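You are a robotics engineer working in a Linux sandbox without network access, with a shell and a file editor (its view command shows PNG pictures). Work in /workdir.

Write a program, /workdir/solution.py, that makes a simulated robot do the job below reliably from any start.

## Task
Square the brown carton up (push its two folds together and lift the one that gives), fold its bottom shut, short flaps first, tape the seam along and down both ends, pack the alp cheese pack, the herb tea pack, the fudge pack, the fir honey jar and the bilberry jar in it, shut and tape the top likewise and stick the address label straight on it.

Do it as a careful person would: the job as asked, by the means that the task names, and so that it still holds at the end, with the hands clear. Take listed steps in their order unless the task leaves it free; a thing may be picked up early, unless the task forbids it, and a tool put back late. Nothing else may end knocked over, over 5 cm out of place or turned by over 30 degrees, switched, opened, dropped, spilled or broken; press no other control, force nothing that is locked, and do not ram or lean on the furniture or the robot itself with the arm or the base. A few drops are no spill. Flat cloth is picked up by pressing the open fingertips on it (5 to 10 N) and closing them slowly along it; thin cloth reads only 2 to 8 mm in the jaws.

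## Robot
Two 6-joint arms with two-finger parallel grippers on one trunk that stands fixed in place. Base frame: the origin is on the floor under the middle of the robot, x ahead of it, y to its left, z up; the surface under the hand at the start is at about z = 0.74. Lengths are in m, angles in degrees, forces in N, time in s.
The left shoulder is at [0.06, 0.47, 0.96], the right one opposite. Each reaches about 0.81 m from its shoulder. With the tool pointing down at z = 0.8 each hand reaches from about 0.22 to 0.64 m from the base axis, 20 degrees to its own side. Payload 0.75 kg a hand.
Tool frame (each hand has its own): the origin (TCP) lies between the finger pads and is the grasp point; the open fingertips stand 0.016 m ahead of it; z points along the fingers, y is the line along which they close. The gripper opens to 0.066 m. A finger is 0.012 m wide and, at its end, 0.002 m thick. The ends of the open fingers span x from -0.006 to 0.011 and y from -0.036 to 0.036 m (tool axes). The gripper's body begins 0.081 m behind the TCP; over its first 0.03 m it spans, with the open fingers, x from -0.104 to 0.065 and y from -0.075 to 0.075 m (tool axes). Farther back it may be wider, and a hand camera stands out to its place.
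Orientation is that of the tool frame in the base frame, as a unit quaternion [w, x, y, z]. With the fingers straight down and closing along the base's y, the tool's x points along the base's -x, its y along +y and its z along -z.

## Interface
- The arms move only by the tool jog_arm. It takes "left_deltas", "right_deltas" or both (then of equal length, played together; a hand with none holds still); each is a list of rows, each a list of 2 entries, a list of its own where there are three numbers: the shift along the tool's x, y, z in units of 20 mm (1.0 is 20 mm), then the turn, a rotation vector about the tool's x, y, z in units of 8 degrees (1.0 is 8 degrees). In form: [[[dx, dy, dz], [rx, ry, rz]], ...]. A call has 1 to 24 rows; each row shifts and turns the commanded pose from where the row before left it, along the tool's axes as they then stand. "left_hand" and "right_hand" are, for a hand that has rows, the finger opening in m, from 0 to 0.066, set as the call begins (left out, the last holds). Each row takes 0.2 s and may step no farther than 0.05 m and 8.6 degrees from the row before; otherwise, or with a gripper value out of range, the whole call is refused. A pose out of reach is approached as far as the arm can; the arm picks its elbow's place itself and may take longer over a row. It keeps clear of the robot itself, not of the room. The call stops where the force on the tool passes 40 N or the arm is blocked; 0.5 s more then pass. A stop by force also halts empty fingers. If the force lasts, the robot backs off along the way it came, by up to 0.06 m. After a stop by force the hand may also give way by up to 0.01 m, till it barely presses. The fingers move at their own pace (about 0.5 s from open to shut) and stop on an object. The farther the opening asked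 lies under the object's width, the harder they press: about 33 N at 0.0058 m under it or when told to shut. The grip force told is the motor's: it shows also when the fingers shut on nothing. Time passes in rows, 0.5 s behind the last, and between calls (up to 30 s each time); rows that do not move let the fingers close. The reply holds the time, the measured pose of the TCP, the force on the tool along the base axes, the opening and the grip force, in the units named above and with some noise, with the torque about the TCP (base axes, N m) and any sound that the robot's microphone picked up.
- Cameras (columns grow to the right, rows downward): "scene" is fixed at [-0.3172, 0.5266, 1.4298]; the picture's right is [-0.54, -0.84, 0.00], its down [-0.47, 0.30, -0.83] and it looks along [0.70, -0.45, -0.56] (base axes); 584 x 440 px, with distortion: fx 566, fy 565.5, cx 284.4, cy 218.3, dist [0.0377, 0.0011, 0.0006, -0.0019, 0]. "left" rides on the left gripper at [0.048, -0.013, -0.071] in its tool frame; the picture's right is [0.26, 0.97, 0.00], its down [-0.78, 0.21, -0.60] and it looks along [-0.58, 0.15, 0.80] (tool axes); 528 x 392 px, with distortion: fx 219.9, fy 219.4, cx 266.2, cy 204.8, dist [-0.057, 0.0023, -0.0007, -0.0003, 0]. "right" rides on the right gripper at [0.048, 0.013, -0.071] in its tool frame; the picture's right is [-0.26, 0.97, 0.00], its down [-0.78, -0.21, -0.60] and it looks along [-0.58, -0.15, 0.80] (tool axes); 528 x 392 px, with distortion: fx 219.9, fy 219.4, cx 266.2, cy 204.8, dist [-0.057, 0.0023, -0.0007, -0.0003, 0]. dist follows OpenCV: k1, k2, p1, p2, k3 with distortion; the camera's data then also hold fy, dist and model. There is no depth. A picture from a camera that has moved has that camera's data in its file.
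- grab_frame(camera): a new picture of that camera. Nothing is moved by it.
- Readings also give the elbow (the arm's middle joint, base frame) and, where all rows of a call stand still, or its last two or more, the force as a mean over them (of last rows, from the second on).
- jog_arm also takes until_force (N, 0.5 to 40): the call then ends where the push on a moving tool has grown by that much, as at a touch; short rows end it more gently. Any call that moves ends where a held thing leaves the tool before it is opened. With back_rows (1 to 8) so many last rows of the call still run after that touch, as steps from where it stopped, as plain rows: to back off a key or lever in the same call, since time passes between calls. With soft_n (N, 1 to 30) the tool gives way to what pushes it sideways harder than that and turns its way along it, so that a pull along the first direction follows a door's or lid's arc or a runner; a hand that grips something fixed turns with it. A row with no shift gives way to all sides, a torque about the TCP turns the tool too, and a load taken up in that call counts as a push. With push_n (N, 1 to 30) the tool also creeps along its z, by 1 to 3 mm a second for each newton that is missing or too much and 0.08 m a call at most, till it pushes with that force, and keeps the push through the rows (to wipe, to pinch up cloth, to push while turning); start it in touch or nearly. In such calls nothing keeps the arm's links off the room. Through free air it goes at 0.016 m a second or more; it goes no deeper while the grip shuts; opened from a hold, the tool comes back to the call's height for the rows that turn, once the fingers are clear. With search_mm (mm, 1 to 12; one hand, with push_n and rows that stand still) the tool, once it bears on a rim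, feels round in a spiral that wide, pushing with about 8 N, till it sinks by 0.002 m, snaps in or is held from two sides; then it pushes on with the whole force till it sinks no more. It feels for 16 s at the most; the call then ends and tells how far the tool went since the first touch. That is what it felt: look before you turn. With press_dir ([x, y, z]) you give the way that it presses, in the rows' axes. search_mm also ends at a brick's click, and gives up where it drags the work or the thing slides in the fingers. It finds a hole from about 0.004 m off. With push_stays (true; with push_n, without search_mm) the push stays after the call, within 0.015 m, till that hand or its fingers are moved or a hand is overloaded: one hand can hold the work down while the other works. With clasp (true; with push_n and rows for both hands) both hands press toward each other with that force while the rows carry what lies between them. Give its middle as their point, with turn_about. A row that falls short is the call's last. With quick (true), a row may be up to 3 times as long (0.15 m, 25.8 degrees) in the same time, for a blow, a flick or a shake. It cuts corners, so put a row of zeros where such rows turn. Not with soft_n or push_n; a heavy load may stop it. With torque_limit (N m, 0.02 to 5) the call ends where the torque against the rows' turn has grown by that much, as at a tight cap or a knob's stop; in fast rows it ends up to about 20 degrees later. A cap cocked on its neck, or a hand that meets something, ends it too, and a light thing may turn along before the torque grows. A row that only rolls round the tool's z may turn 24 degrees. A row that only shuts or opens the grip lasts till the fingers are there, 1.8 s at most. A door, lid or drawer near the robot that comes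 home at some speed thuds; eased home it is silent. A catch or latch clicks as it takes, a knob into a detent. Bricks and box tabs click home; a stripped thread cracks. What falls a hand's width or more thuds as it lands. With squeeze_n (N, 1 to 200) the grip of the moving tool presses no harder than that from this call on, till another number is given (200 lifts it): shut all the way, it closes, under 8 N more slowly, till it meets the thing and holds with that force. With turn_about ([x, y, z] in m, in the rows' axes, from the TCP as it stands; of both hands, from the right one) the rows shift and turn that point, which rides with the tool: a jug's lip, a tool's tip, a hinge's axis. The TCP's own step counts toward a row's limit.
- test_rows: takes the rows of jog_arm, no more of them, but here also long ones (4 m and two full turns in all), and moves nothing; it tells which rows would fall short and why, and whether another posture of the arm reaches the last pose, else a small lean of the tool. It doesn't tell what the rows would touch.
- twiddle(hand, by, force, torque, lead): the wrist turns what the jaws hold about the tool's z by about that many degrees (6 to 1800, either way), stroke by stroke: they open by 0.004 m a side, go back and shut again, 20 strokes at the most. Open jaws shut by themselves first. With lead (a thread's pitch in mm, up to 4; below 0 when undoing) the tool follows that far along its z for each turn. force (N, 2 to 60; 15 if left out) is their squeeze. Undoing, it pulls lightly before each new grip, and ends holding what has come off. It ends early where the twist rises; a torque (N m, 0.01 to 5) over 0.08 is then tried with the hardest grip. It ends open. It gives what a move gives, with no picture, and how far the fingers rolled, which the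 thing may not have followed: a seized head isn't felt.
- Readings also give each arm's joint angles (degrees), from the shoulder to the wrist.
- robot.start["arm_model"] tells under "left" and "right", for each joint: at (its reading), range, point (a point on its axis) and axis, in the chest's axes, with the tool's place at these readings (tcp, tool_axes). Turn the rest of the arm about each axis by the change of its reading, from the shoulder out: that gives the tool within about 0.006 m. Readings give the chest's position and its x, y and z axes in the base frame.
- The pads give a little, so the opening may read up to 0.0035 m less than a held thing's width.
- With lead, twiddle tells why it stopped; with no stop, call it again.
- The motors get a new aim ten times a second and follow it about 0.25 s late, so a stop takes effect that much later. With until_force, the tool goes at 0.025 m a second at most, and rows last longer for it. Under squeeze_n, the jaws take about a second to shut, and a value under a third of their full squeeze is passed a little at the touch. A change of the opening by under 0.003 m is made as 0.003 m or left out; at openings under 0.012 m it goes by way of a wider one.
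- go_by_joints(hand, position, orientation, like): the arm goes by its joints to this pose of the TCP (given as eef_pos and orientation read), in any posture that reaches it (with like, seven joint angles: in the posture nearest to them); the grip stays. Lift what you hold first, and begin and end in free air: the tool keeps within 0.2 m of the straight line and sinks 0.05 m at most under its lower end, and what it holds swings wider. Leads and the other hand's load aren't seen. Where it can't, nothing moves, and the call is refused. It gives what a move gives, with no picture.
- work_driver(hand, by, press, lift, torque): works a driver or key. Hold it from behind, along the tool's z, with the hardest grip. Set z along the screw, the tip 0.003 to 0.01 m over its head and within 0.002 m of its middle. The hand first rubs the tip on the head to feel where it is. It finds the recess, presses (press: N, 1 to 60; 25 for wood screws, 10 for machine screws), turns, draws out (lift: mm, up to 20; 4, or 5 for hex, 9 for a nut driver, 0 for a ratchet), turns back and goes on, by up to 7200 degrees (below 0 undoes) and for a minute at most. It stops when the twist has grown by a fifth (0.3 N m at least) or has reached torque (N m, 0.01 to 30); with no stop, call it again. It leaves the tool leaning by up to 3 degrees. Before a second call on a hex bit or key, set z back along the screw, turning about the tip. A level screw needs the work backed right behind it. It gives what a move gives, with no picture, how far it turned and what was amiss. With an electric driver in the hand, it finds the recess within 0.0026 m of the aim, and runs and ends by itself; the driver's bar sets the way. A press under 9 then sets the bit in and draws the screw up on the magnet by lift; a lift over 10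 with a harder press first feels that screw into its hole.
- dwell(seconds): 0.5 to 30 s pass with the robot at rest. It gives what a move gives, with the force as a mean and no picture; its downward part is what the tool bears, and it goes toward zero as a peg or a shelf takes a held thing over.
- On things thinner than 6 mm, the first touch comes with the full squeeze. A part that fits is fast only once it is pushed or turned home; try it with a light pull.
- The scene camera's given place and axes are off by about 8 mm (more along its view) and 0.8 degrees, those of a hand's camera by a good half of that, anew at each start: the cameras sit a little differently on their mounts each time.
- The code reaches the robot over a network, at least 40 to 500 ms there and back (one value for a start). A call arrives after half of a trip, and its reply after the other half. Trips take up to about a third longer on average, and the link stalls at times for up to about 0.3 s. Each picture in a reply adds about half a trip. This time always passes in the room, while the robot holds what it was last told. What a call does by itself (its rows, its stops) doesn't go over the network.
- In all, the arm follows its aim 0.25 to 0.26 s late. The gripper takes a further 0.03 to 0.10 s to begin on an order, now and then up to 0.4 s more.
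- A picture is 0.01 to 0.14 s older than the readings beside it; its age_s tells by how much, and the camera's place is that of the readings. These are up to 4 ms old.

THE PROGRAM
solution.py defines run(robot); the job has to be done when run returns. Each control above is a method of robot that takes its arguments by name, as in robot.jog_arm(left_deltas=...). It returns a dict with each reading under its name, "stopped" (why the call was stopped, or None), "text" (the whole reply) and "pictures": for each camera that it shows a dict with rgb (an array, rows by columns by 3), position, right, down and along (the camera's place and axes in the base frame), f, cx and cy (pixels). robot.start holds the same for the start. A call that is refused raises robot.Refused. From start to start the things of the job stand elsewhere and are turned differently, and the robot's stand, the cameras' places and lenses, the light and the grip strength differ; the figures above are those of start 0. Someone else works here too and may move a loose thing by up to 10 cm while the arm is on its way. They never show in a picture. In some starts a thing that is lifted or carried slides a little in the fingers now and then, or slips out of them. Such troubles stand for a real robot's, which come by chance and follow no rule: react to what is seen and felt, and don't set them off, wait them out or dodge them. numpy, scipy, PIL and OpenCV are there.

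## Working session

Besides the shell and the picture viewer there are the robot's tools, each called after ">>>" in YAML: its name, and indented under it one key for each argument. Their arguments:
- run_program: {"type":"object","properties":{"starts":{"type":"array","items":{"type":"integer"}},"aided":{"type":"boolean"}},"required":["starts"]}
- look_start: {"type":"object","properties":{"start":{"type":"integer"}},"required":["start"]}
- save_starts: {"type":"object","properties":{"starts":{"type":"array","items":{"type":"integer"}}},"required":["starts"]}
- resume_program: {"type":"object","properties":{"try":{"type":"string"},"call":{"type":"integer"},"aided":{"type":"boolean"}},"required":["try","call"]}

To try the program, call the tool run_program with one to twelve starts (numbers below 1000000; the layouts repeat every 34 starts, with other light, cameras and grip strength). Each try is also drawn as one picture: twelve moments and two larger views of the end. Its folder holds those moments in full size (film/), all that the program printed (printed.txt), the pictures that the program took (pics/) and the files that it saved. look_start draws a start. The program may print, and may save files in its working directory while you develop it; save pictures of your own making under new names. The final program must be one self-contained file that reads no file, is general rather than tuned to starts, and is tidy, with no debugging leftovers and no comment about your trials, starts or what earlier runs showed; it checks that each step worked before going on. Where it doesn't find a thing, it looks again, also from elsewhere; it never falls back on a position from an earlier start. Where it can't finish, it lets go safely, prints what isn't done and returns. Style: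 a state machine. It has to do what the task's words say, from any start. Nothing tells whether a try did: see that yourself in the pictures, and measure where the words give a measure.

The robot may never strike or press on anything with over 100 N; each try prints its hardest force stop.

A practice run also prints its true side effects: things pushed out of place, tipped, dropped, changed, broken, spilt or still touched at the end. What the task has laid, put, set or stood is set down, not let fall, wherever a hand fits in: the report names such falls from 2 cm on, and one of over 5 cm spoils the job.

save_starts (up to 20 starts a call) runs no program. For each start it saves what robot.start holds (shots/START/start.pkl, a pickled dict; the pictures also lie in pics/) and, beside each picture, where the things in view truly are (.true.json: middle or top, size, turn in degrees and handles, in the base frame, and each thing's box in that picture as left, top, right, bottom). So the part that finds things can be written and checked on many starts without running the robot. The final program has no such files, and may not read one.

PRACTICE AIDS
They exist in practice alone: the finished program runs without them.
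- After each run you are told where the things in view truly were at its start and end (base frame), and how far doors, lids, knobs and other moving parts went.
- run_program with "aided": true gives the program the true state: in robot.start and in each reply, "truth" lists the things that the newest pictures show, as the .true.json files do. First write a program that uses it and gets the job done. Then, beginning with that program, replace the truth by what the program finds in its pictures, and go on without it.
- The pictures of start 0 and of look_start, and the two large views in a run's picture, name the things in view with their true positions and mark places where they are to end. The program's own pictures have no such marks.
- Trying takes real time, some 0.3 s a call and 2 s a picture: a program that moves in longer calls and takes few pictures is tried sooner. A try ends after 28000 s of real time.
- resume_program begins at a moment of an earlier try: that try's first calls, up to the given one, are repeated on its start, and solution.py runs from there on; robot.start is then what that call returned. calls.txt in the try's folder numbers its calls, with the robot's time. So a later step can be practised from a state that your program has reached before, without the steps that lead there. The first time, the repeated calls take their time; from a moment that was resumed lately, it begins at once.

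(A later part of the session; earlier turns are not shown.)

```bash
cd /workdir; cat src/p6_shut.py
```

```text
# ---------------------------------------------------------------- shutting and taping

FLAP_OPTIONS = list(itertools.product((0, -0.025, 0.025), (-0.1, 0.1, 0.35, 0.65), (-0.25, 0, 0.25, 0.5, 0.8), range(0, 360, 45)))
SHORT_DOWN = 85             # from this angle on a short flap lets the long ones pass over it
SHORT_LOW = 62              # from this one on it can be held down for them
LONG_OVER = 35              # from this angle on a long flap keeps the short ones down
LONG_DOWN = 45              # from this angle on the open hand comes down on both long flaps
SPRUNG = 52                 # where the long flaps spring back to
SHUT = vec(89, SPRUNG, 89, SPRUNG), np.full(4, 90.0)        # the flaps before and after they are taped
TAPE_COURSE = {"far end": (np.linspace(vec(-END, 0, TOP - 0.016), vec(-END, 0, TOP - 0.036), 4), -X),
               "seam": (np.linspace(vec(-0.108, 0, TOP), vec(0.108, 0, TOP), 19), Z),
               "near end": (np.linspace(vec(END, 0, TOP - 0.016), vec(END, 0, TOP - 0.036), 4), X)}


def fingertip_on(point, normal, axes):
    """The pose in which the shut fingertips just touch a board whose middle plane passes through a point."""
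    return at_tip(point + (BOARD / 2 + np.abs(normal @ axes[:, :2]) @ (0.006, 0.002)) * normal, axes)


def long_stages(first, last):
    return [(angle, np.interp(angle, (-40, 0), (0.075, 0.055))) for angle in np.linspace(first - 4, last, 10)]


def push_side(stages):
    """1 where a flap is pushed from outside, -1 where it is pushed from inside."""
    return 1 if stages[-1][0] >= stages[0][0] else -1


def flap_dislike(along, out, aside, roll):
    return 4 * abs(along) + 0.5 * np.hypot(out, aside) + 0.3 * (roll % 90 > 0)


def wedge(across, aside, roll):
    """The open hand in the carton's frame, one fingertip on the far short flap, the other finger's back on the near one."""
    axes = axes_from(-Z - 0.58 * X + aside * Y, X - 0.58 * Z)
    return at_tip(vec(-0.051, across, HINGES[0] - 0.005) + OPEN / 2 * axes[:, 1], axes @ spin(Z, roll))


def gun_turns():
    """The poses in which the tape gun is turned before it is tilted. Tipped past upright, it would swing in the jaws."""
    return [pose((0.42, -0.33, 1.06), gun_grip((0, 0, yaw))[:3, :3]) for yaw in (-60, -118)]


def stripe_contrast(view, frame, points, normal):
    """How much the hue differs from that on either side, at points on a face of the carton. NaN where they don't show."""
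    across = vec(-0.042, -0.011, 0.011, 0.042) + vec(-0.008, 0, 0.008)[:, None]
    spots = carry(frame, points[:, None, None] + across[..., None] * Y)
    pixels, tones = view.pixels(within(view.frame(), spots)), view.tones()
    hues = np.stack([view.sample(tones[..., k], pixels) for k in (0, 1)], -1)
    facing = unit(view.frame()[:3, 3] - spots[:, 1, 1]) @ frame[:3, :3] @ normal > 0.3
    contrast = np.linalg.norm(hues[:, :, 1:3] - hues[:, :, ::3].mean(2, keepdims=True), axis=-1).min(2).max(1)
    return np.where(facing & (view.sample(view.open, pixels) > 0.9).all((1, 2)), contrast, np.nan)


class Shut(SetUp):
    """The steps that fold the flaps at the carton's upper end and tape them down."""

    swerve = 0.0            # how far beside the seam the roller is aimed, so that it runs on it

    def ways_to_push(self, arm, flap, stages):
        """The ranked ways for a hand to push a flap through stages: its angles, each with the radius that is pushed."""
        def way(*option):
            hands = self.finger_way(arm, flap, stages, *option)
            return [shifted(hands[0], 0.04 * Z), *hands, shifted(hands[4], 0.05 * Z)]

        others = [block for k, block in enumerate(self.carton.panel_blocks[:8]) if k % 4 != flap]
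        return self.ranked(arm, way, FLAP_OPTIONS, self.blocks(carton=False) + others, flap_dislike, gap=0)

    def push_flaps(self, pushes, force, hold, chosen=None):
        """Pushes two facing flaps at once, so that the pushes cancel, and holds them while their creases set.

        pushes holds the flap and its stages for each hand.
        """
        body = self.body

        def away(arm, stage):
            flap, stages = pushes[arm]
            return push_side(stages) * self.carton.normal(flap, stages[stage][0])

        chosen = chosen or self.choose_pair(*(self.ways_to_push(arm, *pushes[arm]) for arm in self.arms), (0, 0),
                                            lambda left, right: 25 * abs(left[0] - right[0]))
        ways = {arm: self.finger_way(arm, *pushes[arm], *option) for arm, option in chosen.items()}
        self.approach({arm: shifted(way[0], 0.015 * away(arm, 0)) for arm, way in ways.items()},
                      dict.fromkeys(ways, 0), dict.fromkeys(ways, 0.04 * Z), self.confirm_carton)
        body.move({arm: way[:-2] for arm, way in ways.items()}, step=0.01, rest=0)
        body.move({arm: way[-2:] for arm, way in ways.items()}, step=0.01, rest=hold,
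                  push={arm: -force * away(arm, -1) for arm in ways})
        say('held', true_box(), [((a.where - a.target)[:3, 3] * 1000).round() for a in self.arms])
        body.move({arm: way[-2:3:-1] for arm, way in ways.items()}, step=0.015, rest=0, push=dict.fromkeys(ways, 0 * Z))
        body.move({arm: shifted(arm.target, 0.05 * Z + 0.01 * away(arm, 4)) for arm in ways})

    def finger_way(self, arm, flap, stages, along, out, aside, roll):
        """The shut hand behind a flap at each stage, leaning outward and toward its own shoulder."""
        carton, side = self.carton, push_side(stages)
        outward, crease = carton.outward(flap), carton.outward(flap + 1)
        crease = crease * np.sign(crease @ (arm.shoulder - carton.frame[:3, 3]))

        def axes(angle):
            lean = out * np.interp(angle, (90, 140), (1, 0.6)) * outward + aside * np.interp(angle, (20, 95), (1, flap % 2)) * crease
            return axes_from(-Z - lean, carton.outward(roll / 90))

        return [fingertip_on(carton.on_flap(flap, angle, radius, along), side * carton.normal(flap, angle), axes(angle))
                for angle, radius in stages]

    def push_short_flaps(self, deepest):
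        stages = [(angle, np.interp(angle, (-20, 10, 90, 115), (0.075, 0.06, 0.06, 0.042)))
                  for angle in np.linspace(min(self.carton.upper[::2]) - 6, deepest, 10)]
        self.push_flaps({self.left: (0, stages), self.right: (2, stages)}, 2, 22)
        self.carton.upper[::2], self.carton.shear = 0.56 * deepest, 90
        self.measure_flaps(0, 2)

    def fold_short_flaps(self):
        """Folds them in far past level, since they spring back by two fifths. The goods limit that at the top."""
        self.measure_flaps(0, 2)
        for deepest in (137, 141) if self.upright else (155, 158, 158):
            if min(self.carton.upper[::2]) < (SHORT_LOW if self.upright else SHORT_DOWN):
                self.push_short_flaps(deepest)
        if min(self.carton.upper[::2]) < SHORT_LOW:
            raise Trouble("the short flaps don't stay down")

    def tuck(self):
        """Holds both short flaps down with the open left hand while the right one brings a long flap over them."""
        body, left, right = self.body, self.left, self.right
        frame, stages = self.carton.frame, long_stages(self.carton.upper[1], 84)

        def way(*option):
            return [shifted(frame @ wedge(*option), up * Z) for up in [0.07] + [0] * (len(stages) + 1)]

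        blocks = self.blocks(carton=False) + [replace(self.carton, upper=self.carton.upper - 15).panel_blocks[k] for k in (0, 3, 7)]
        blocks += [replace(self.carton, upper=np.full(4, angle)).panel_blocks[5] for angle in (30, 50, 70)]
        wedges = self.ranked(left, way, itertools.product((-0.033, -0.024), (-0.1, 0.05, 0.2, 0.35), ROLLS), blocks, gap=OPEN)
        chosen = self.choose_pair(wedges, self.ways_to_push(right, 1, stages), (OPEN, 0))
        self.approach({left: way(*chosen[left])[1]}, {left: OPEN}, {left: 0.07 * Z}, self.confirm_carton, 0.008)
        body.stay(left, rows=2, push={left: -3 * Z})
        self.carton.upper[::2] = 95
        self.push_flaps({right: (1, stages)}, 2, 10, {right: chosen[right]})
        body.move({left: shifted(left.target, 0.08 * Z)}, step=0.012, push={left: 0 * Z})
        self.carton.upper[:3] = 87, 48, 87
        self.measure_flaps(1, 3)
        if self.carton.upper[1] < LONG_OVER:
            raise Trouble("the long flap does not stay over the short ones", then="fold_short_flaps")

    def push_long_flaps(self):
        """Folds both at once. Where one is ahead, the empty carton would give way, so that hand only backs its wall."""
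        least, flaps = min(self.carton.upper[1::2]), {self.left: 3, self.right: 1}
        folded = [flap for flap in (1, 3) if self.upright or self.carton.upper[flap] < least + 12]
        self.push_flaps({arm: (flap, long_stages(least, 91) if flap in folded else [(0, -0.012)] * 10)
                         for arm, flap in flaps.items()}, 7 if len(folded) == 2 else 2, 12)
        self.carton.upper[folded] = SPRUNG

    def fold_long_flaps(self):
        self.measure_flaps(1, 3)
        if max(self.carton.upper[1::2]) < LONG_OVER:
            if self.upright:
                self.tuck()
            elif self.attempt:
                self.push_short_flaps(158)
        for _ in range(3):
            if min(self.carton.upper[1::2]) < LONG_DOWN:
                self.push_long_flaps()
                self.measure_flaps(1, 3)
            if max(self.carton.upper[1::2]) < LONG_OVER:
                break
        if min(self.carton.upper[1::2]) < LONG_DOWN:
            raise Trouble("the long flaps don't stay down")
        self.carton.upper[::2] = 89

    def hold_gun(self, held):
        """Notes how the tape gun sits in the right hand, or that it has left it."""
        self.held = held
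        self.right.hold(*() if held is None else (held, GUN_BALLS, GUN_WEIGHT, 96))
        self.right.push_point = FINGERTIP * Z if held is None else carry(held, ROLLER)

    def lose_gun(self):
        """Notes that the tape gun has slipped out of the hand, to be sought below it."""
        frame = self.right.where @ self.held
        self.gun.place = vec(*frame[:2, 3], azimuth(frame[:3, 0]))
        self.gun_slipped = True
        self.loose.append(self.gun)
        self.hold_gun(None)

    def gun_arc(self):
        """The hand's way up from the lying tape gun, round its nose while that still rests on the table."""
        arc = [shifted(gun_grip(self.gun.place), ahead * heading(self.gun.place[2]) + up * Z)
               for ahead, up in ((0, 0), (0.003, 0.03), (0.02, 0.09), (0.05, 0.15), (0.05, 0.25))]
        return arc[:2] + [self.right.drawn_in(hand) for hand in arc[2:]]

    def fetch_gun(self):
        """Lifts the tape gun in a light grip, so that it swings nose down, and then grips it hard."""
        if self.held is None:
            self.find_gun()
            if not self.in_reach(self.gun.place):
                self.shift_gun(self.gun_place())
            self.take_gun(180)
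            self.loose.remove(self.gun)
            self.hold_gun(gun_in_hand())
            self.body.move({self.right: self.gun_arc()[1:-1]}, step=0.015, rest=0, squeeze_n=14)
        self.body.move({self.right: self.gun_arc()[-1]}, step=0.015, rest=5)
        self.body.move({self.right: gun_turns()}, step=0.02, rest=0, squeeze_n=200)

    def return_gun(self):
        if self.held is None:
            return
        if self.upright:
            self.gun.place = self.gun_home
        right, arc = self.right, self.gun_arc()
        self.travel({right: gun_turns()[-1]})
        self.body.move({right: [gun_turns()[0], arc[-1]]}, step=0.02, rest=0)
        self.body.move({right: arc[-2::-1]}, step=0.01, rest=3)
        self.hold_gun(None)
        self.loose.append(self.gun)
        self.leave_gun()

    def check_tape(self):
        """Looks at the seam and at both ends. Tape that is missing or broken is laid afresh."""
        views = self.inspect(0.02, (1, 6, 1, 6), SHUT)
        frame = self.carton.frame
        for arm, flap in (self.left, 0), (self.right, 2):
            outward = self.carton.outward(flap)
            views += self.look(frame[:3, 3] + END * outward + 0.035 * Z, 0.21,
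                               {arm: azimuth(outward) - vec(48, 35, 20, 0)}, elevations=(28, 38))[:1]
        for name, (points, normal) in TAPE_COURSE.items():
            contrast = np.fmax.reduce([stripe_contrast(view, frame, points, normal) for view in views])
            say(name, (contrast * 100).round())
            if np.mean(contrast < 0.06) > 0.1:
                raise Trouble(f"there is not enough tape on the {name}", then="place_for_taping")
        return "peel_label" if self.upright else None

    def roller(self, along, up, tilt):
        """The right hand's pose for a stage of the roller."""
        aside = self.swerve - wrist_flex(tilt)
        return self.carton.frame @ shifted(roller_at(along, up, tilt), aside * Y) @ np.linalg.inv(self.held)

    def sight_gun(self):
        """Sees the tape gun and the carton together, so that the roller comes down right on the seam."""
        point, seam = carry(self.carton.frame, (-0.14, 0, 0.08)), azimuth(self.carton.frame[:3, 0])
        views = self.look(point, 0.3, {self.left: seam - vec(90, 75, 60)}, elevations=(40, 50, 60))
        views += self.look(point, 0.3, {self.left: seam - vec(20, 0, -15)}, elevations=(40, 50, 60))[:1]
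        self.find_carton(views, 0.006, 3, 1, (1, 4, 1, 4), SHUT if self.attempt else ())

        def held(values):
            return nudge(values[3:]) @ gun_in_hand(values[0], (values[1], 0, values[2]))

        result = fit(views, lambda values: placed(self.right.where @ held(values), GUN), "anything",
                     np.r_[GUN_DROOP, np.zeros(8)], (6, 0.012, 0.006, 0.002, 0.002, 0.002, 1, 1, 1), 0.03,
                     hiders=self.hiders(self.gun))
        say('gun', result.values, round(result.support, 2), result.marks, true_gun(self))
        if result.support < 0.15:
            raise Trouble("the tape gun does not show in the hand")
        self.hold_gun(held(result.values))

    def sweep(self, stages):
        """The balls that the right arm fills as the roller goes through some stages."""
        centres, radii = self.right.balls(self.right.joints([self.roller(*stage) for stage in stages])[0])
        return centres.reshape(1, -1, 3), np.tile(radii, len(stages))

    def press_down(self, hands, gap, force, other):
        """The left hand comes down on the carton's top in the easiest of some poses, given in the carton's frame."""
        left, frame = self.left, self.carton.frame
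        goal = frame @ self.choose(left, lambda hand: [shifted(frame @ hand, 0.06 * Z), frame @ hand], zip(hands),
                                   self.blocks(carton=False), gap=gap, other=other)[0]
        self.approach({left: shifted(goal, 0.008 * Z)}, {left: gap}, {left: 0.06 * Z}, step=0.01)
        self.body.move({left: shifted(goal, 0.003 * Z)}, rows=4, rest=2, push={left: -force * Z})

    def lift_left(self):
        left = self.left
        self.body.move({left: shifted(left.where, 0.02 * Z) @ pose(-0.04 * Z)}, step=0.01, push={left: 0 * Z})

    def roll(self, stages, force, step=0.006, rest=1):
        """Leads the roller through stages (along, up, tilt), pushing along and up with the two forces given.

        Tells how far along and up it has got.
        """
        right, axes = self.right, self.carton.frame[:3, :3]
        self.body.move({right: [self.roller(*stage) for stage in stages]}, step=step, turn=3, rest=rest,
                       push={right: axes @ (force[0], 0, force[1])})
        along, aside, up = within(self.carton.frame, carry(right.where, right.push_point))
        self.swerve = np.clip(self.swerve - 0.5 * (aside + wrist_flex(stages[-1][2])), -0.015, 0.015)
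        say(np.round(stages[-1], 3), self.body.reply.get('heard') or '', self.snap('scene') and true_gun(self))
        return along, up - TOP

    def round_edge(self, stages, force, passed):
        """Moves the pressed roller on by small steps till it rolls round an edge. Tells whether that was felt."""
        return any(passed(*self.roll([stage], force, rest=0)) for stage in stages)

    def tape(self):
        """Holds the long flaps down and draws the tape up the far end, along the seam and down the near end."""
        if self.held is None:
            return "fetch_gun"
        self.swerve = 0.0
        self.travel({self.right: self.roller(-WALL - 0.04, -0.02, 0)})
        self.sight_gun()
        if self.taping_costs([self.carton.frame])[0] > 1.2:
            raise Trouble("the carton has got out of the tape gun's reach", then="return_gun")
        self.press_down([at_tip(vec(0.08, 0, TOP), axes_from(-Z - lean * X, Y) @ spin(Z, roll))
                         for lean in (0.55, 0.4) for roll in ROLLS], OPEN, 8, self.sweep([(-0.045, ROLLER_RADIUS, 8)]))
        try:
            self.lay_tape()
        except Trouble:
            self.tear_off()
            raise
        self.lift_left()

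    def tear_off(self):
        """Takes the tape gun up and away while the left hand still holds the carton, which cuts the tape."""
        right = self.right
        outward = unit((carry(right.where, right.push_point) - self.carton.frame[:3, 3]) * (1, 1, 0))
        self.body.move({right: [right.drawn_in(shifted(right.where, 0.015 * outward + up * Z)) for up in (0.015, 0.07, 0.13)]},
                       step=0.012, push={right: 0 * Z})

    def lay_tape(self):
        body, right, wall, top = self.body, self.right, WALL, ROLLER_RADIUS
        self.roll([(-wall - 0.012, -LEG - 0.004, -3)], (0, 0), 0.012)
        body.trim(right, tolerance=0.003)
        self.roll([(-wall, -LEG + 0.012, -3)], (6, 0), 0.003, 2)
        pressed, _ = self.roll([(-wall, -0.008, 0)], (6, 0))
        if not self.round_edge([(-wall + 1.5 * max(up - 0.008, 0), up, 0) for up in np.arange(-0.002, 0.03, 0.0025)], (6, 0),
                               lambda along, _: along > pressed + 0.01):
            raise Trouble("the roller does not get round the carton's edge")
        self.carton.upper[:] = 90
        self.roll([(-0.075, top, 6)], (0, -8), 0.012)
        self.roll([(-0.04, top, 8)], (0, -8))
        self.lift_left()
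        self.press_down([at_tip(vec(0, -0.066, TOP), leaning(lean, toward) @ spin(Z, roll))
                         for lean, toward in ((42, -65), (48, -75)) for roll in ROLLS], 0, 5,
                        self.sweep([(-0.04, top, 8), (0.02, top, 20), (0.07, top, 32)]))
        for along, tilt in (0.02, 20), (0.07, 34):
            self.roll([(along, top, tilt)], (0, -8))
        _, level = self.roll([(0.115, top, 54)], (0, -7))
        self.round_edge([(along, top, 58) for along in np.arange(0.12, 0.15, 0.004)], (0, -6), lambda _, up: up < level - 0.008)
        for up in -0.012, -0.025, -0.04, -LEG:
            self.roll([(wall, up, 63)], (-5, 0), 0.005)
        self.roll([(wall + 0.012, -LEG, 63)], (0, 0), 0.004, 0)
        self.roll([(wall + 0.03, -0.04, 52), (wall + 0.04, -0.01, 40)], (0, 0), 0.008)
        self.roll([(wall + 0.035, 0.02, 32), (wall + 0.02, 0.05, 25), (wall - 0.01, 0.08, 20)], (0, 0), 0.012)
```

```bash
cd /workdir; cat src/p4_cell.py; cat src/p9_job.py
```

```text
# ---------------------------------------------------------------- the workplace

# Joint angles from which either hand's camera looks over its half of the table.
SURVEY = vec((90, 14, 128, -104, 63, -80), (81, -3, 118, -69, 50, -117), (73, 2, 128, -50, 52, 11),
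             (70, 0, 114, -16, 56, 21), (15, 0, 106, 6, 97, 0), (11, 2, 107, -22, 80, -89),
             (25, 38, 62, 15, 105, -79), (38, 29, 54, 31, 87, 115), (14, 25, 84, 57, 78, 101),
             (8, 25, 107, 83, 65, 94), (0, 19, 83, 33, 86, 72))
UNSEEN = [Block.spanning((-1, -1, 0), (1, 1, 0.85)), Block.spanning((0.57, -0.35, 0), (1, 0.35, 0.95)),
          Block.spanning((0.63, -0.35, 0), (1, 0.35, 1.07))]
RESTING = vec(15, -15, 110, 0, 85, 15)


class Cell:
    """The robot and what it knows about the things on its table."""

    def __init__(self, robot):
        self.robot = robot
        self.body = Body(robot)
        self.left, self.right = self.arms = self.body.arms
        self.cameras = {name: Camera(name, arm) for name, arm in
                        (("left", self.left), ("right", self.right), ("scene", None))}
        self.goods, self.gun, self.label = goods(), tape_gun(), address_label()
        self.loose = []             # the things that stand on the table
        self.fixed = UNSEEN
        self.edge = self.flat = self.carton = None
        self.attempt = 0            # how often the step in hand has failed
        self.held = None            # the tape gun's frame in that of the right hand, while that holds it

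    def blocks(self, *but, carton=True):
        """What the arms have to keep clear of."""
        things = [block for thing in self.loose if thing not in but for block in thing.blocks]
        if carton and self.carton:
            things += self.carton.blocks
        elif carton and self.flat is not None:
            things.append(Block.spanning((-0.142, -0.205, 0), (0.142, 0.205, 0.013), on_table(*self.flat)))
        return self.fixed + things

    def hiders(self, sought=None):
        """What may stand between a camera and a thing, or else the carton."""
        shapes = [placed(thing.frame, cuboid(thing.low, thing.high) if thing is self.label else thing.shape)
                  for thing in self.loose if thing is not sought]
        if self.held is not None and sought is not self.gun:
            shapes.append(placed(self.right.where @ self.held, GUN))
        if sought and self.carton:
            shapes.append(self.carton.shape)
        return np.concatenate(shapes) if shapes else ()

    def travel(self, goals, gaps=None):
        self.body.travel(goals, self.blocks(), gaps)

    def snap(self, *names):
        gaps = [self.body.opening(arm) for arm in self.arms]
        return [View(self.cameras[name], self.robot.grab_frame(camera=name)["pictures"][name], self.arms, gaps)
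                for name in names]

    def rate(self, arm, ways, blocks, gap=None, touching=True, other=None):
        """For ways (lists of tool poses): a cost that grows as reach or room run short, and their joint angles."""
        ways = np.asarray(ways)
        q, margins = arm.joints(ways.reshape(-1, 4, 4))
        q, margins = q.reshape(len(ways), -1, 6), margins.reshape(len(ways), -1).min(1)
        swing = np.abs(np.diff(q, axis=1, prepend=q[:, :1])).max((1, 2))
        fine = (margins > 0) & (swing < 60)
        room = np.full(len(ways), -1.0)
        if fine.any():
            room[fine] = arm.clearance(q[fine].reshape(-1, 6), blocks, other, gap, touching).reshape(fine.sum(), -1).min(1)
        costs = np.maximum(1 - margins / 12, 0) ** 2 + 2 * np.maximum(1 - room / 0.016, 0) ** 2
        for posture in arm.shunned:
            costs += 2 * np.maximum(1 - np.linalg.norm((q - posture) * JOINT_LEVER, axis=-1).min(1) / 0.08, 0)
        return np.where(fine & (room > -0.004), costs, np.inf), q

    def ranked(self, arm, way, options, blocks, dislike=lambda *option: 0, **conditions):
        """The options for which the arm can follow way(*option), the easiest first: cost, option, joint angles."""
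        options = list(options)
        rated = zip(*self.rate(arm, [way(*option) for option in options], blocks, **conditions), options) if options else []
        ways = [(cost + dislike(*option) + 0.3 * np.linalg.norm((q[0] - arm.aim) * JOINT_LEVER), option, q)
                for cost, q, option in rated if np.isfinite(cost)]
        ways = sorted((entry for entry in ways if np.isfinite(entry[0])), key=lambda entry: entry[0])
        if not ways:
            raise NoWay(f"the {arm.name} arm has no way to get there")
        return ways

    def choose(self, *arguments, **conditions):
        return self.ranked(*arguments, **conditions)[0][1]

    def choose_pair(self, lefts, rights, gaps, dislike=lambda left, right: 0):
        """Of the ranked options of both arms, the easiest two with which they keep clear of each other."""
        pairs = sorted(((a[0] + b[0] + dislike(a[1], b[1]), a, b) for a in lefts[:150] for b in rights[:300]),
                       key=lambda pair: pair[0])
        best, least = None, np.inf
        for cost, left, right in pairs[:4000]:
            if cost > least:
                break
            apart = self.left.apart(left[2], self.right.balls(right[2], gaps[1]), gaps[0]).min()
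            cost += 3 * max(1 - apart / 0.03, 0) ** 2
            if apart > 0.005 and cost < least:
                best, least = {self.left: left[1], self.right: right[1]}, cost
        if not best:
            raise Trouble("the hands would be in each other's way")
        say(best.values(), round(least, 2))
        return best

    def vantage(self, arm, point, distance, azimuths, elevations=(40, 50, 60), other=None):
        """A tool pose from which the hand's camera sees a point, clear of its own fingers."""
        eye, sight = vec(0.048, 0.013 * arm.mirror, -0.071), axes_from(vec(-0.25, -0.065 * arm.mirror, 0.97), Y)

        def way(toward, elevation, roll, farther):
            ray = -cos(elevation) * heading(toward) - sin(elevation) * Z
            axes = axes_from(ray, heading(toward + 90)) @ spin(Z, roll) @ sight.T
            return [pose(point - distance * farther * ray - axes @ eye, axes)]

        options = itertools.product(azimuths, elevations, range(0, 360, 45), (1, 1.2))
        return way(*self.choose(arm, way, options, self.blocks(), lambda *option: option[3] / 2,
                                gap=OPEN, touching=False, other=other))[0]

    def look(self, point, distance, azimuths, **options):
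        """Pictures of a point from the scene camera and from the hands given, each from one of its azimuths."""
        goals, other = {}, None
        for arm in self.arms:
            if arm not in azimuths:
                other = arm.balls(arm.aim)
        for arm, choices in azimuths.items():
            goals[arm] = self.vantage(arm, point, distance, choices, other=other, **options)
            other = arm.balls(arm.joints(goals[arm])[0], OPEN)
        self.travel(goals, {arm: OPEN for arm in goals})
        return self.snap(*(arm.name for arm in goals), "scene")

    def look_round(self, point, distance=0.33):
        """Pictures of a point from either side. After trouble they are taken from elsewhere."""
        sides = vec(*((60, 80, 100, 120, 140), (110, 125, 140), (50, 65, 80, 95), (70, 90, 110, 130))[self.attempt])
        return self.look(point, distance + 0.012 * self.attempt,
                         {arm: -arm.mirror * sides for arm in self.arms if not len(arm.load)})

    def survey(self):
        """Looks over the whole table, learns the errors of arms and cameras, and finds everything."""
        views = []
        for k, q in enumerate(SURVEY + (0, 1, -1, 2)[self.attempt] * vec(4, 0, 0, 0, 0, 20)):
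            self.travel({arm: q for arm in self.arms}, {arm: OPEN for arm in self.arms})
            views += self.snap("left", "right", *["scene"] * (k == 5))
        for camera in self.cameras.values():
            balance(camera, views)
        *guess, score = spot(views, "card", "card", FLAT, range(-50, 51, 5), 0.03)
        result = calibrate(views, list(self.cameras.values()), guess)
        if score < 0.3 or result.support < 0.4:
            raise Trouble("the flat carton was not found")
        for arm in self.arms:
            arm.aim = arm.read + arm.offsets
        self.flat, self.edge = result.values[:3], table_edge(views)
        leaflet = leaflet_block(views, self.flat[0] + 0.1)
        self.loose = []
        for thing in self.goods[::-1] + [self.gun, self.label]:
            free = (GRID[..., 0] > self.edge) & (leaflet.distance(GRID + TABLE * Z) > 0.01)
            for block in self.blocks()[len(self.fixed):]:
                free &= block.distance(GRID + (TABLE + 0.005) * Z) > 0.012
            side = np.sign(GRID[..., 1] - self.flat[1]) == (-1 if thing is self.gun or thing is self.label else 1)
            if not (thing.find(views, free & side) or thing.find(views, free)):
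                raise Trouble(f"the {thing.name} was not found")
            self.loose.append(thing)
        self.fixed = [leaflet]

    def find_lying(self):
        """Finds the carton as it lies on one of its walls, flat or opened by any angle."""
        centre = self.carton.frame[:3, 3] if self.carton else on_table(*self.flat)[:3, 3]
        views, best = self.look_round(centre, 0.36), 0.5
        for shear in ([self.carton.shear] if self.carton else []) + [0, 6, 20, 45, 70]:
            if shear:
                guess = Carton(lying((*centre[:2], self.flat[2]), shear), shear).sought(views)
                carton, result = guess.found(views, self.hiders(), 0.015, 6, 8, 1)
                carton, result = carton.found(views, self.hiders(), 0.008, 3, 4, 1)
                carton, flat = carton if carton.shear > 8 else None, flat_of(carton)
            else:
                *guess, _ = spot(views, "card", "card", FLAT, self.flat[2] + np.arange(-40, 41, 5), 0.03, near(centre, 0.25))
                result = fit(views, lambda values: placed(on_table(*values), FLAT), "card", guess, (0.02, 0.02, 5), 0.025,
                             hiders=self.hiders())
                carton, flat = None, result.values
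                say('flat', flat, round(result.support, 2))
            if result.support > best:
                best, self.carton, self.flat = result.support, carton, flat
            if best > 0.75:
                break
        if best == 0.5:
            raise Trouble("the carton was not found")

    def find_carton(self, views, shift=0.015, turn=6, shear=3, flaps=3, uppers=()):
        """Brings what is known of the opened carton up to date, given how far it may be off and how its flaps may stand."""
        guesses = [replace(self.carton, upper=upper) for upper in uppers] or [self.carton]
        fits = [guess.found(views, self.hiders(), shift, turn, shear, flaps) for guess in guesses]
        for wide in True, False:
            carton, result = max(fits, key=lambda pair: pair[1].support)
            if result.support < 0.75:
                fits.append((self.carton.sought(views) if wide else carton).found(views, self.hiders(), 0.015, 6, shear, flaps))
        carton, result = max(fits, key=lambda pair: pair[1].support)
        if result.support < 0.52:
            raise Trouble("the carton does not show where it should be")
        self.carton = carton

    def likeliest(self, guesses):
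        """Of some named guesses at how the carton stands, the one that a fresh look bears out best."""
        views = self.look_round(vec(*self.carton.frame[:2, 3], TABLE + 0.1), 0.4)
        fits = [(name, *guess.sought(views).found(views, self.hiders(), 0.015, 6, 8, 5)) for name, guess in guesses]
        name, carton, result = max(fits, key=lambda entry: entry[2].support)
        if result.support < 0.55:
            raise Trouble("the carton does not stand or lie in a way that can be worked with")
        return name, carton

    def inspect(self, shift=0.012, flaps=6, uppers=()):
        """Looks at the standing carton from both sides."""
        views = self.look_round(self.carton.frame[:3, 3] + 0.04 * Z)
        self.find_carton(views, shift, 400 * shift, 4, flaps, uppers)
        return views

    def measure_flaps(self, *flaps):
        """Looks at the standing carton and seeks some of its flaps, which may have come to rest at any angle."""
        views = self.inspect(0.02, (5, 8, 5, 8))
        for flap in flaps:
            self.carton.upper[flap] = self.carton.flap_angle(views, flap, np.arange(-64, 75 if flap % 2 else 95, 2))
        say('flaps', self.carton.upper)
        self.find_carton(views, 0.005, 2, 2, (0, 8, 0, 8))

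    def confirm(self, name, shape, colour, thing=None):
        """Checks, from where the hands are, that a thing still is where it was seen."""
        result = fit(self.snap("left", "right", "scene"), lambda values: placed(pose((*values, 0)), shape), colour,
                     (0, 0), (0.003, 0.003), 0.012, hiders=self.hiders(thing))
        say('confirm', name, result.values, round(result.support, 2), result.marks)
        if result.marks > 20 and result.support < 0.3:
            raise Trouble(f"the {name} has been moved")

    def find_thing(self, thing, distance=0.22, arm=None):
        """Takes a close look at a thing, and a wider one if it has been moved."""
        arm = arm or (self.left if thing.place[1] > 0 else self.right)
        for radius, farther in (0.02, 1), (0.14, 1.5), (0.3, 1.7):
            centre = thing.block.frame[:3, 3]
            toward = azimuth(arm.shoulder - centre)
            views = self.look(centre, distance * farther, {arm: toward + vec(-40, 0, 40)}, elevations=(65, 80))
            if farther > 1:
                views += self.look(centre, distance * farther, {arm: toward + vec(-100, 100)})
            region = near(thing.place, radius) & (GRID[..., 0] > self.edge)
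            for other in self.loose:
                if other is not thing and other.colour == thing.colour:
                    region &= other.block.distance(GRID + (TABLE + 0.01) * Z) > 0
            if thing.find(views[:1] if farther == 1 else views, region, self.hiders(thing)):
                return self.find_thing(thing, distance, arm) if farther > 1 else None
        raise Trouble(f"the {thing.name} was not found")

    def confirm_carton(self):
        self.confirm("carton", self.carton.shape if self.carton else placed(on_table(*self.flat), FLAT), "card")

    def confirm_thing(self, thing):
        self.confirm(thing.name, placed(thing.frame, thing.shape), thing.outline, thing)

    def approach(self, goals, gaps, backs, check=None, step=0.015):
        """Travels to points short of the goals by the given shifts, makes a last check, then goes straight in."""
        self.travel({arm: shifted(goal, backs[arm]) for arm, goal in goals.items()}, gaps)
        if check:
            check()
        self.body.trim(*goals, tolerance=0.003)
        self.body.move(goals, step=step)


# ---------------------------------------------------------------- the state machine

# Each state is a method, which may name the state to go on with. Otherwise the next one in this table follows.
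STATES = {
    "survey": "find the things on the table",
    "gather": "bring the goods within easy reach",
    "make_room": "make room for squaring",
    "square": "square the carton up",
    "true_up": "make its walls stay square",
    "stand_up": "stand it on end",
    "fold_short_flaps": "fold the short flaps",
    "fold_long_flaps": "fold the long flaps",
    "place_for_taping": "place the carton for taping",
    "fetch_gun": "take up the tape gun",
    "tape": "tape the seam",
    "return_gun": "put the tape gun back",
    "check_tape": "check the tape",
    "turn_over": "turn the carton over",
    "align": "place it for packing",
    "splay": "open its top",
    "pick": "take up the goods",
    "put": "pack the goods",
    "peel_label": "peel the label off",
    "stick_label": "stick the label on",
    "press_label": "press the label down",
    "rest": "take the hands clear",
}
# After trouble a state is tried again, but after these the carton has to be sought first.
RECOVERIES = {"square": "make_room", "stand_up": "find_fallen", "turn_over": "find_turned"}
TRIES = 4


class Job(Label):
    def __init__(self, robot):
        super().__init__(robot)
        self.state = self.task = "survey"
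        self.failures = Counter()

    def step(self):
        """Runs one state. After trouble the hands withdraw, and the robot looks afresh and tries again."""
        order = [*STATES, "done"]
        stage = self.state, self.upright, self.packed
        self.task, self.attempt = self.state if self.state in STATES else self.task, self.failures[stage]
        try:
            self.state = getattr(self, self.state)() or order[order.index(self.state) + 1]
        except (Trouble, self.robot.Refused) as trouble:
            print(f"While trying to {STATES[self.task]}: {trouble}.")
            say('TROUBLE', [(f.name, f.lineno) for f in traceback.extract_tb(trouble.__traceback__)][1:4])
            self.failures[stage] += 1
            self.withdraw()
            if self.failures[stage] >= TRIES:
                self.state = "give_up"
            else:
                self.state = getattr(trouble, "then", None) or RECOVERIES.get(self.state, self.state)

    def withdraw(self):
        """Notes what has left the hands, lets go of all that they aren't meant to hold, and backs them off."""
        body = self.body
        if self.taken and not self.holds_thing():
            self.lose_thing()
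        if self.held is not None and not self.holds_gun():
            self.lose_gun()
        gaps = {arm: min(body.opening(arm) + 0.015, OPEN) for arm in self.arms if not len(arm.load) and arm.gap <= 0.02}
        with suppress(Trouble, self.robot.Refused):
            body.move({arm: arm.where for arm in self.arms}, rows=2, rest=2, push=dict.fromkeys(self.arms, 0 * Z), gaps=gaps)
        goals = {arm: self.way_out(arm) for arm in self.arms}
        for arms in self.arms, [self.left], [self.right]:
            with suppress(Trouble, self.robot.Refused):
                body.move({arm: goals[arm] for arm in arms}, step=0.012)

    def way_out(self, arm):
        """A pose a little back and up for a hand that is close to something."""
        close = arm.clearance(arm.aim, self.blocks())[0] < 0.05
        poses = [shifted(arm.target, up * Z) @ pose(-back * Z) for back, up in ((0.04, 0.04), (0, 0.05), (0.04, 0))]
        return next((hand for hand in poses if close and arm.joints(hand)[1] > -2), arm.target)

    def rest(self):
        self.travel({arm: RESTING for arm in self.arms}, {arm: OPEN for arm in self.arms if not len(arm.load)})

    def give_up(self):
        """Puts down what the hands hold, takes them clear and tells what is left."""
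        for needed, action in ((self.taken, self.put_aside), (self.held is not None, self.return_gun),
                               (self.pinch, self.return_label), (True, self.rest)):
            if needed:
                with suppress(Trouble, self.robot.Refused):
                    action()
        end = "top" if self.upright else "bottom"
        print(f"Giving up at the carton's {end}, with {self.packed} of {len(self.goods)} goods packed. "
              f"Not done: {STATES[self.task]}, and all that follows it.")
        return "done"


def run(robot):
    job = Job(robot)
    while job.state != "done":
        job.step()
```

```bash
cd /workdir; cat src/p0_base.py src/p3_things.py
```

```text
"""Sets up a carton, packs it, tapes it shut and labels it, with two arms and their cameras.

Lengths are in m, angles in degrees, forces in N. Poses are 4 x 4 matrices in the base frame.
"""
import itertools
from collections import Counter
from contextlib import suppress
from dataclasses import dataclass, field, replace

import cv2
import numpy as np
from scipy.ndimage import map_coordinates
from scipy.spatial.transform import Rotation

X, Y, Z = np.eye(3)
TABLE = 0.74


class Trouble(Exception):
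    """A step did not go as it should. then names the state to go back to, unless that is the same one."""

    def __init__(self, message, then=None):
        super().__init__(message)
        self.then = then


class NoWay(Trouble):
    """None of the ways that were thought of is within reach and clear."""


# ---------------------------------------------------------------- geometry

def vec(*values):
    return np.array(values, float)


def unit(v):
    return v / np.linalg.norm(v, axis=-1, keepdims=True)


def sin(degrees):
    return np.sin(np.radians(degrees))


def cos(degrees):
    return np.cos(np.radians(degrees))


def wrap(degrees, period=360):
    return (degrees + period / 2) % period - period / 2


def azimuth(v):
    return np.degrees(np.arctan2(v[..., 1], v[..., 0]))


def heading(degrees):
    return vec(cos(degrees), sin(degrees), 0)


def spin(axis, degrees):
    """The rotation about an axis, or one for each of several angles."""
    return Rotation.from_rotvec(np.multiply.outer(np.radians(degrees), unit(axis))).as_matrix()


def rotation(rotation_vector):
    return Rotation.from_rotvec(rotation_vector, degrees=True).as_matrix()


def turn_between(a, b):
    """The rotation vector from pose a to pose b, in the axes of a."""
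    relative = np.swapaxes(a[..., :3, :3], -1, -2) @ b[..., :3, :3]
    return Rotation.from_matrix(relative).as_rotvec(degrees=True)


def axes_from(z, y):
    """Axes with the given z, and y as near to the given one as it can be."""
    z = unit(z)
    y = unit(y - z * (y @ z))
    return np.column_stack([np.cross(y, z), y, z])


def pose(position=(0, 0, 0), axes=np.eye(3)):
    matrix = np.zeros(np.shape(axes)[:-2] + (4, 4))
    matrix[..., :3, :3], matrix[..., :3, 3], matrix[..., 3, 3] = axes, position, 1
    return matrix


def shifted(frame, shift):
    return pose(shift) @ frame


def carry(frame, points):
    """Points given in a frame, in that frame's parent."""
    return np.asarray(points, float) @ frame[:3, :3].T + frame[:3, 3]


def within(frame, points):
    """Points given in a frame's parent, in that frame."""
    return (np.asarray(points, float) - frame[:3, 3]) @ frame[:3, :3]


def between(a, b, shares):
    """The poses at these shares of the straight way from a to b."""
    shares = np.asarray(shares, float)[:, None]
    return pose(a[:3, 3] + shares * (b[:3, 3] - a[:3, 3]), a[:3, :3] @ rotation(shares * turn_between(a, b)))


@dataclass
class Block:
    """A cuboid that the arms have to keep clear of."""
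    frame: np.ndarray
    half: np.ndarray

    @classmethod
    def spanning(cls, low, high, frame=np.eye(4)):
        low, high = vec(*low), vec(*high)
        return cls(frame @ pose((low + high) / 2), (high - low) / 2)

    def distance(self, points):
        beyond = np.abs(within(self.frame, points)) - self.half
        return np.linalg.norm(np.maximum(beyond, 0), axis=-1) + np.minimum(beyond.max(-1), 0)


# ---------------------------------------------------------------- the things

HALF_LENGTH, HALF_WIDTH, FLAP, BOARD = 0.12175, 0.08675, 0.086, 0.0035
HINGES = vec(0.052, 0.056, 0.052, 0.056)        # from the middle of the walls: end, side, end, side
END, SIDE, TOP = HALF_LENGTH + BOARD / 2, HALF_WIDTH + BOARD / 2, HINGES[1] + BOARD     # the outside, once it is shut


def panels(starts, ends, upper, lower):
    """The outer faces of four walls, anticlockwise round z, then of their upper and their lower flaps."""
    along = ends - starts
    outward = np.cross(unit(along), Z)
    faces = [(starts + BOARD / 2 * outward - HINGES[:, None] * Z, along, 2 * HINGES[:, None] * Z)]
    for up, angles in (Z, upper[:, None]), (-Z, lower[:, None]):
        normal = cos(angles) * outward + sin(angles) * up
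        faces.append((starts + 0.003 * unit(along) + HINGES[:, None] * up + BOARD / 2 * normal,
                      along - 0.006 * unit(along), FLAP * (cos(angles) * up - sin(angles) * outward)))
    return np.concatenate([np.stack(face, 1) for face in faces])


@dataclass
class Carton:
    """The opened carton. Its frame lies in the middle of the walls, with x along the seam and z out of one end.

    The flaps at that end, folded in by the angles in upper, are those at +x, +y, -x and -y.
    """
    frame: np.ndarray
    shear: float = 90.0
    upper: np.ndarray = field(default_factory=lambda: np.zeros(4))
    lower: np.ndarray = field(default_factory=lambda: np.zeros(4))

    @property
    def corners(self):
        return vec((1,), (1,), (-1,), (-1,)) * HALF_LENGTH * X + vec((-1,), (1,), (1,), (-1,)) * HALF_WIDTH * heading(self.shear)

    @property
    def shape(self):
        return placed(self.frame, panels(self.corners, np.roll(self.corners, -1, 0), self.upper, self.lower))

    @property
    def blocks(self):
        half = vec(HALF_LENGTH + HALF_WIDTH * abs(cos(self.shear)), HALF_WIDTH, HINGES[1]) + BOARD / 2
        return [Block(self.frame, half)] + self.panel_blocks[4:]

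    @property
    def panel_blocks(self):
        return [Block(pose(corner + (a + b) / 2, axes_from(np.cross(a, b), b)),
                      vec(np.linalg.norm(a), np.linalg.norm(b), BOARD) / 2) for corner, a, b in self.shape]

    def outward(self, flap):
        return self.frame[:3, :3] @ heading(90 * flap)

    def normal(self, flap, angle):
        """Straight out of the outer face of one of the upper flaps, when that is folded by an angle."""
        return cos(angle) * self.outward(flap) + sin(angle) * self.frame[:3, 2]

    def on_flap(self, flap, angle, radius, along=0.0, off=0.0):
        """A point over a flap's middle plane: radius from its crease, along the crease (x or y) and off the plane."""
        hinge = heading(90 * flap) * (HALF_LENGTH, HALF_WIDTH, 0) + HINGES[flap] * Z + along * (X if flap % 2 else Y)
        return carry(self.frame, hinge) + radius * self.normal(flap, angle + 90) + off * self.normal(flap, angle)

    def sought(self, views):
        """The carton shifted and turned to where its outline best shows in some views."""
        patch = vec(*itertools.product(*[np.arange(-2, 3) * 0.016] * 2, [0]))
        best, most = self, -np.inf
        for x, y, turn in itertools.product((-0.08, 0, 0.08), (-0.08, 0, 0.08), range(-40, 41, 8)):
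            frame = pose(self.frame[:3, 3] + (x, y, 0), spin(Z, turn) @ self.frame[:3, :3])
            scores = outline_score(views, "card", replace(self, frame=frame).shape, patch)
            if scores.max() > most:
                best, most = replace(self, frame=shifted(frame, patch[scores.argmax()])), scores.max()
        return best

    def flap_angle(self, views, flap, angles):
        """The least of some angles at which the pictures show a sharp edge along the rim of an upper flap."""
        scores = []
        for angle in angles:
            shape = replace(self, upper=np.where(np.arange(4) == flap, angle, self.upper)).shape
            marks = faces, places, _ = rim_marks(shape, 0.006)
            marks = [part[(faces == 4 + flap) & (places[:, 2] > 0.3)] for part in marks]
            steps = np.concatenate([brightness_steps(view, shape, marks) for view in views])
            scores.append(np.minimum(steps / 0.2, 1).sum() / (len(steps) + 15))
        return angles[np.argmax(np.array(scores) >= 0.9 * max(scores))]

    def found(self, views, hiders, shift, turn, shear, flaps):
        """The carton as it shows in some views, given how far each of its measures may be off, and the fit."""
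        def model(values):
            rise = self.frame[2, 1] * HALF_WIDTH * (sin(self.shear + values[3]) - sin(self.shear))
            frame = pose(self.frame[:3, 3] + (*values[:2], rise), spin(Z, values[2]) @ self.frame[:3, :3])
            return Carton(frame, self.shear + values[3], self.upper + values[4:], self.lower)

        spread = np.maximum(np.r_[shift, shift, turn, shear, np.zeros(4) + flaps], 1e-4)
        result = fit(views, lambda values: model(values).shape, "card", np.zeros(8), spread,
                     max(2 * shift, 0.02), 0.008, hiders, creases=True)
        return model(result.values), result


# The carton's axes when it lies with its bottom toward the robot.
LYING = np.column_stack([-Y, Z, -X])
FOLD = 0.205                # from the middle of the flat carton to either fold
FLAT = placed(pose(axes=LYING), panels(
    vec((0.035, 0.0022, 0), (0.205, 0.0123, 0), (-0.035, 0.0118, 0), (-0.205, 0.0018, 0)),
    vec((0.205, 0.0082, 0), (-0.035, 0.0123, 0), (-0.205, 0.0058, 0), (0.035, 0.0018, 0)), np.zeros(4), np.zeros(4)))


def lying(place, shear):
    return on_table(*place) @ pose((BOARD / 2 + HALF_WIDTH * sin(shear)) * Z, LYING)


def flat_of(carton):
    """Where the lying carton would be if it were folded flat."""
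    middle = carry(carton.frame, (FOLD - 0.12 - HALF_WIDTH * cos(carton.shear)) * X)
    return vec(*middle[:2], azimuth(-carton.frame[:3, 2]))


def calibrate(views, cameras, guess):
    """Finds the flat carton, and with it the errors of the arms' readings and of the cameras' places."""
    def share(camera, values):
        first = 3 + 12 * cameras.index(camera)
        return values[first:first + 6], values[first + 6:first + 12]

    spread = [0.03, 0.03, 5]
    for camera in cameras:
        spread += [3] * 6 + [0.003] * 3 + [0.4] * 3 if camera.arm else [1e-3] * 6 + [0.006] * 3 + [0.6] * 3
    result = fit(views, lambda values: placed(on_table(*values[:3]), FLAT), "card",
                 np.r_[guess, np.zeros(12 * len(cameras))], spread, reach=0.06,
                 place=lambda view, values: view.frame(*share(view.camera, values)))
    for camera in cameras:
        offsets, camera.correction = share(camera, result.values)
        if camera.arm:
            camera.arm.offsets = offsets
    return result



@dataclass(eq=False)
class Thing:
    """Something that stands on the table: how it looks, how big it is and where it was last seen."""
    name: str
    colour: str
    face: np.ndarray        # the level part of it that has this colour
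    shape: np.ndarray
    low: np.ndarray         # two corners of a cuboid round it
    high: np.ndarray
    yaws: range
    outline: str = "anything"
    parts: tuple = ()       # smaller cuboids that fit it better
    squeeze: float = 15.0   # how hard it may be gripped
    place: np.ndarray = None

    @property
    def frame(self):
        return on_table(*self.place)

    @property
    def block(self):
        return Block.spanning(self.low, self.high, self.frame)

    @property
    def blocks(self):
        return [Block.spanning(low, high, self.frame) for low, high in self.parts] or [self.block]

    def moved(self, move):
        """Its place after a shift, and a turn about its middle."""
        middle = (self.low + self.high) / 2
        return self.place + move + (spin(Z, self.place[2]) - spin(Z, self.place[2] + move[2])) @ middle

    def find(self, views, region, hiders=()):
        """Looks for the thing over some cells of the grid and keeps its place. Tells whether it was found."""
        best = 0.35
        for outline in dict.fromkeys((self.outline, self.colour)):
            cells = region
            for _ in range(3):
                *guess, score = spot(views, self.colour, outline, self.face, self.yaws, 0.015, cells)
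                if score < 0.15:
                    break
                result = fit(views, lambda values: placed(on_table(*values), self.shape), self.outline, guess,
                             (0.015, 0.015, 15 if len(self.yaws) > 1 else 1e-3), 0.012, 0.005, hiders)
                if result.support > best:
                    best, self.place = result.support, result.values
                if best > 0.55:
                    return True
                cells = cells & ~near(vec(*guess), 0.04)
        return best > 0.35


def pack(name, colour, length, width, height):
    low, high = vec(-length / 2, -width / 2, 0), vec(length / 2, width / 2, height)
    return Thing(name, colour, plate(low, high), cuboid(low, high), low, high, range(-90, 90, 10), squeeze=5.5)


def jar(name, colour):
    return Thing(name, colour, disc(0, 0, 0.049, 0.025), cylinder(0.0255, 0.004, 0.049),
                 vec(-0.026, -0.026, 0), vec(0.026, 0.026, 0.049), range(1))


def goods():
    return [pack("alp cheese pack", "yellow", 0.085, 0.052, 0.042), pack("herb tea pack", "green", 0.09, 0.05, 0.045),
            pack("fudge pack", "red", 0.08, 0.048, 0.032), jar("fir honey jar", "yellow"), jar("bilberry jar", "white")]


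# The tape gun's frame has its origin on the side plate at the nose, z along the roller and x from the handle to the nose.
ROLL, ROLLER, ROLLER_RADIUS = vec(-0.112, 0.061, 0), vec(-0.006, 0.001, 0.029), 0.012
GUN = np.concatenate([
    cuboid((-0.294, 0.0235, 0.012), (-0.165, 0.0445, 0.046)),
    placed(pose(ROLL), cylinder(0.0545, 0.004, 0.054)), placed(pose(ROLL), disc(0, 0, 0.004, 0.0545)),
    placed(pose(ROLLER), cylinder(ROLLER_RADIUS, -0.026, 0.027)), disc(*ROLLER[:2], 0.002, ROLLER_RADIUS),
    [((-0.06, 0.075, 0.005), (0.043, -0.08, 0), (0, 0, 0.048)),                 # the tape on its way to the roller
     ((-0.186, 0.075, 0.002), (0.106, 0, 0), (0, -0.058, 0)),                   # the side plate
     ((-0.003, 0.01, 0.002), (-0.077, 0.065, 0), (-0.1, 0, 0)),
     ((-0.186, 0.017, 0.002), (0.18, -0.02, 0), (0, 0.013, 0))]])
GUN_PARTS = (((-0.296, 0.022, 0), (-0.165, 0.047, 0.047)), ((-0.167, 0.01, 0), (-0.057, 0.095, 0.058)),
             ((-0.146, 0.005, 0), (-0.078, 0.116, 0.058)), ((-0.08, -0.015, 0), (0.015, 0.045, 0.058)))


def tape_gun():
    face = np.concatenate([plate((-0.294, 0.023), (-0.165, 0.045, 0.05)), disc(*ROLL[:2], 0.05, 0.048)])
    return Thing("tape gun", "red", face, GUN, vec(-0.296, -0.015, 0), vec(0.015, 0.117, 0.058), range(-60, 61, 4),
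                 parts=GUN_PARTS)


# The label's frame has x along the label, from its free end toward the feeder's back.
FEEDER = 0.075
LABEL = plate((-0.057, -0.038), (0.057, 0.038, 0))


def address_label():
    face = placed(pose(FEEDER * Z), LABEL)
    return Thing("address label", "white", face, face, vec(-0.035, -0.062, 0), vec(0.087, 0.062, FEEDER),
                 range(-60, 61, 6), "white")


def near(point, radius):
    """The cells of the grid round a point."""
    return np.linalg.norm(GRID[..., :2] - point[:2], axis=-1) < radius


def table_edge(views):
    """How far ahead the table begins."""
    table = plan_view(views, "table", TABLE)[:, np.abs(GRID[0, :, 1]) < 0.55] > 0.5
    return np.percentile(GRID[np.argmax(table[:, table.any(0)], 0), 0, 0], 25)


def leaflet_block(views, beyond):
    """The room that the leaflet takes up at the back of the table, found from the white along its foot."""
    white = (plan_view(views, "white", TABLE + 0.005) > 0.5) & (GRID[..., 0] > beyond) & (np.abs(GRID[..., 1]) < 0.45)
    cells = GRID[cv2.morphologyEx(white.astype(np.uint8), cv2.MORPH_OPEN, np.ones((1, 17))) > 0]
    foot = cells[:, 0].min() if len(cells) else GRID[-1, 0, 0]
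    return Block.spanning((0, -0.36, -0.1), (0.2, 0.36, 0.31), pose((foot - 0.01, 0, TABLE), spin(Y, 22)))
```

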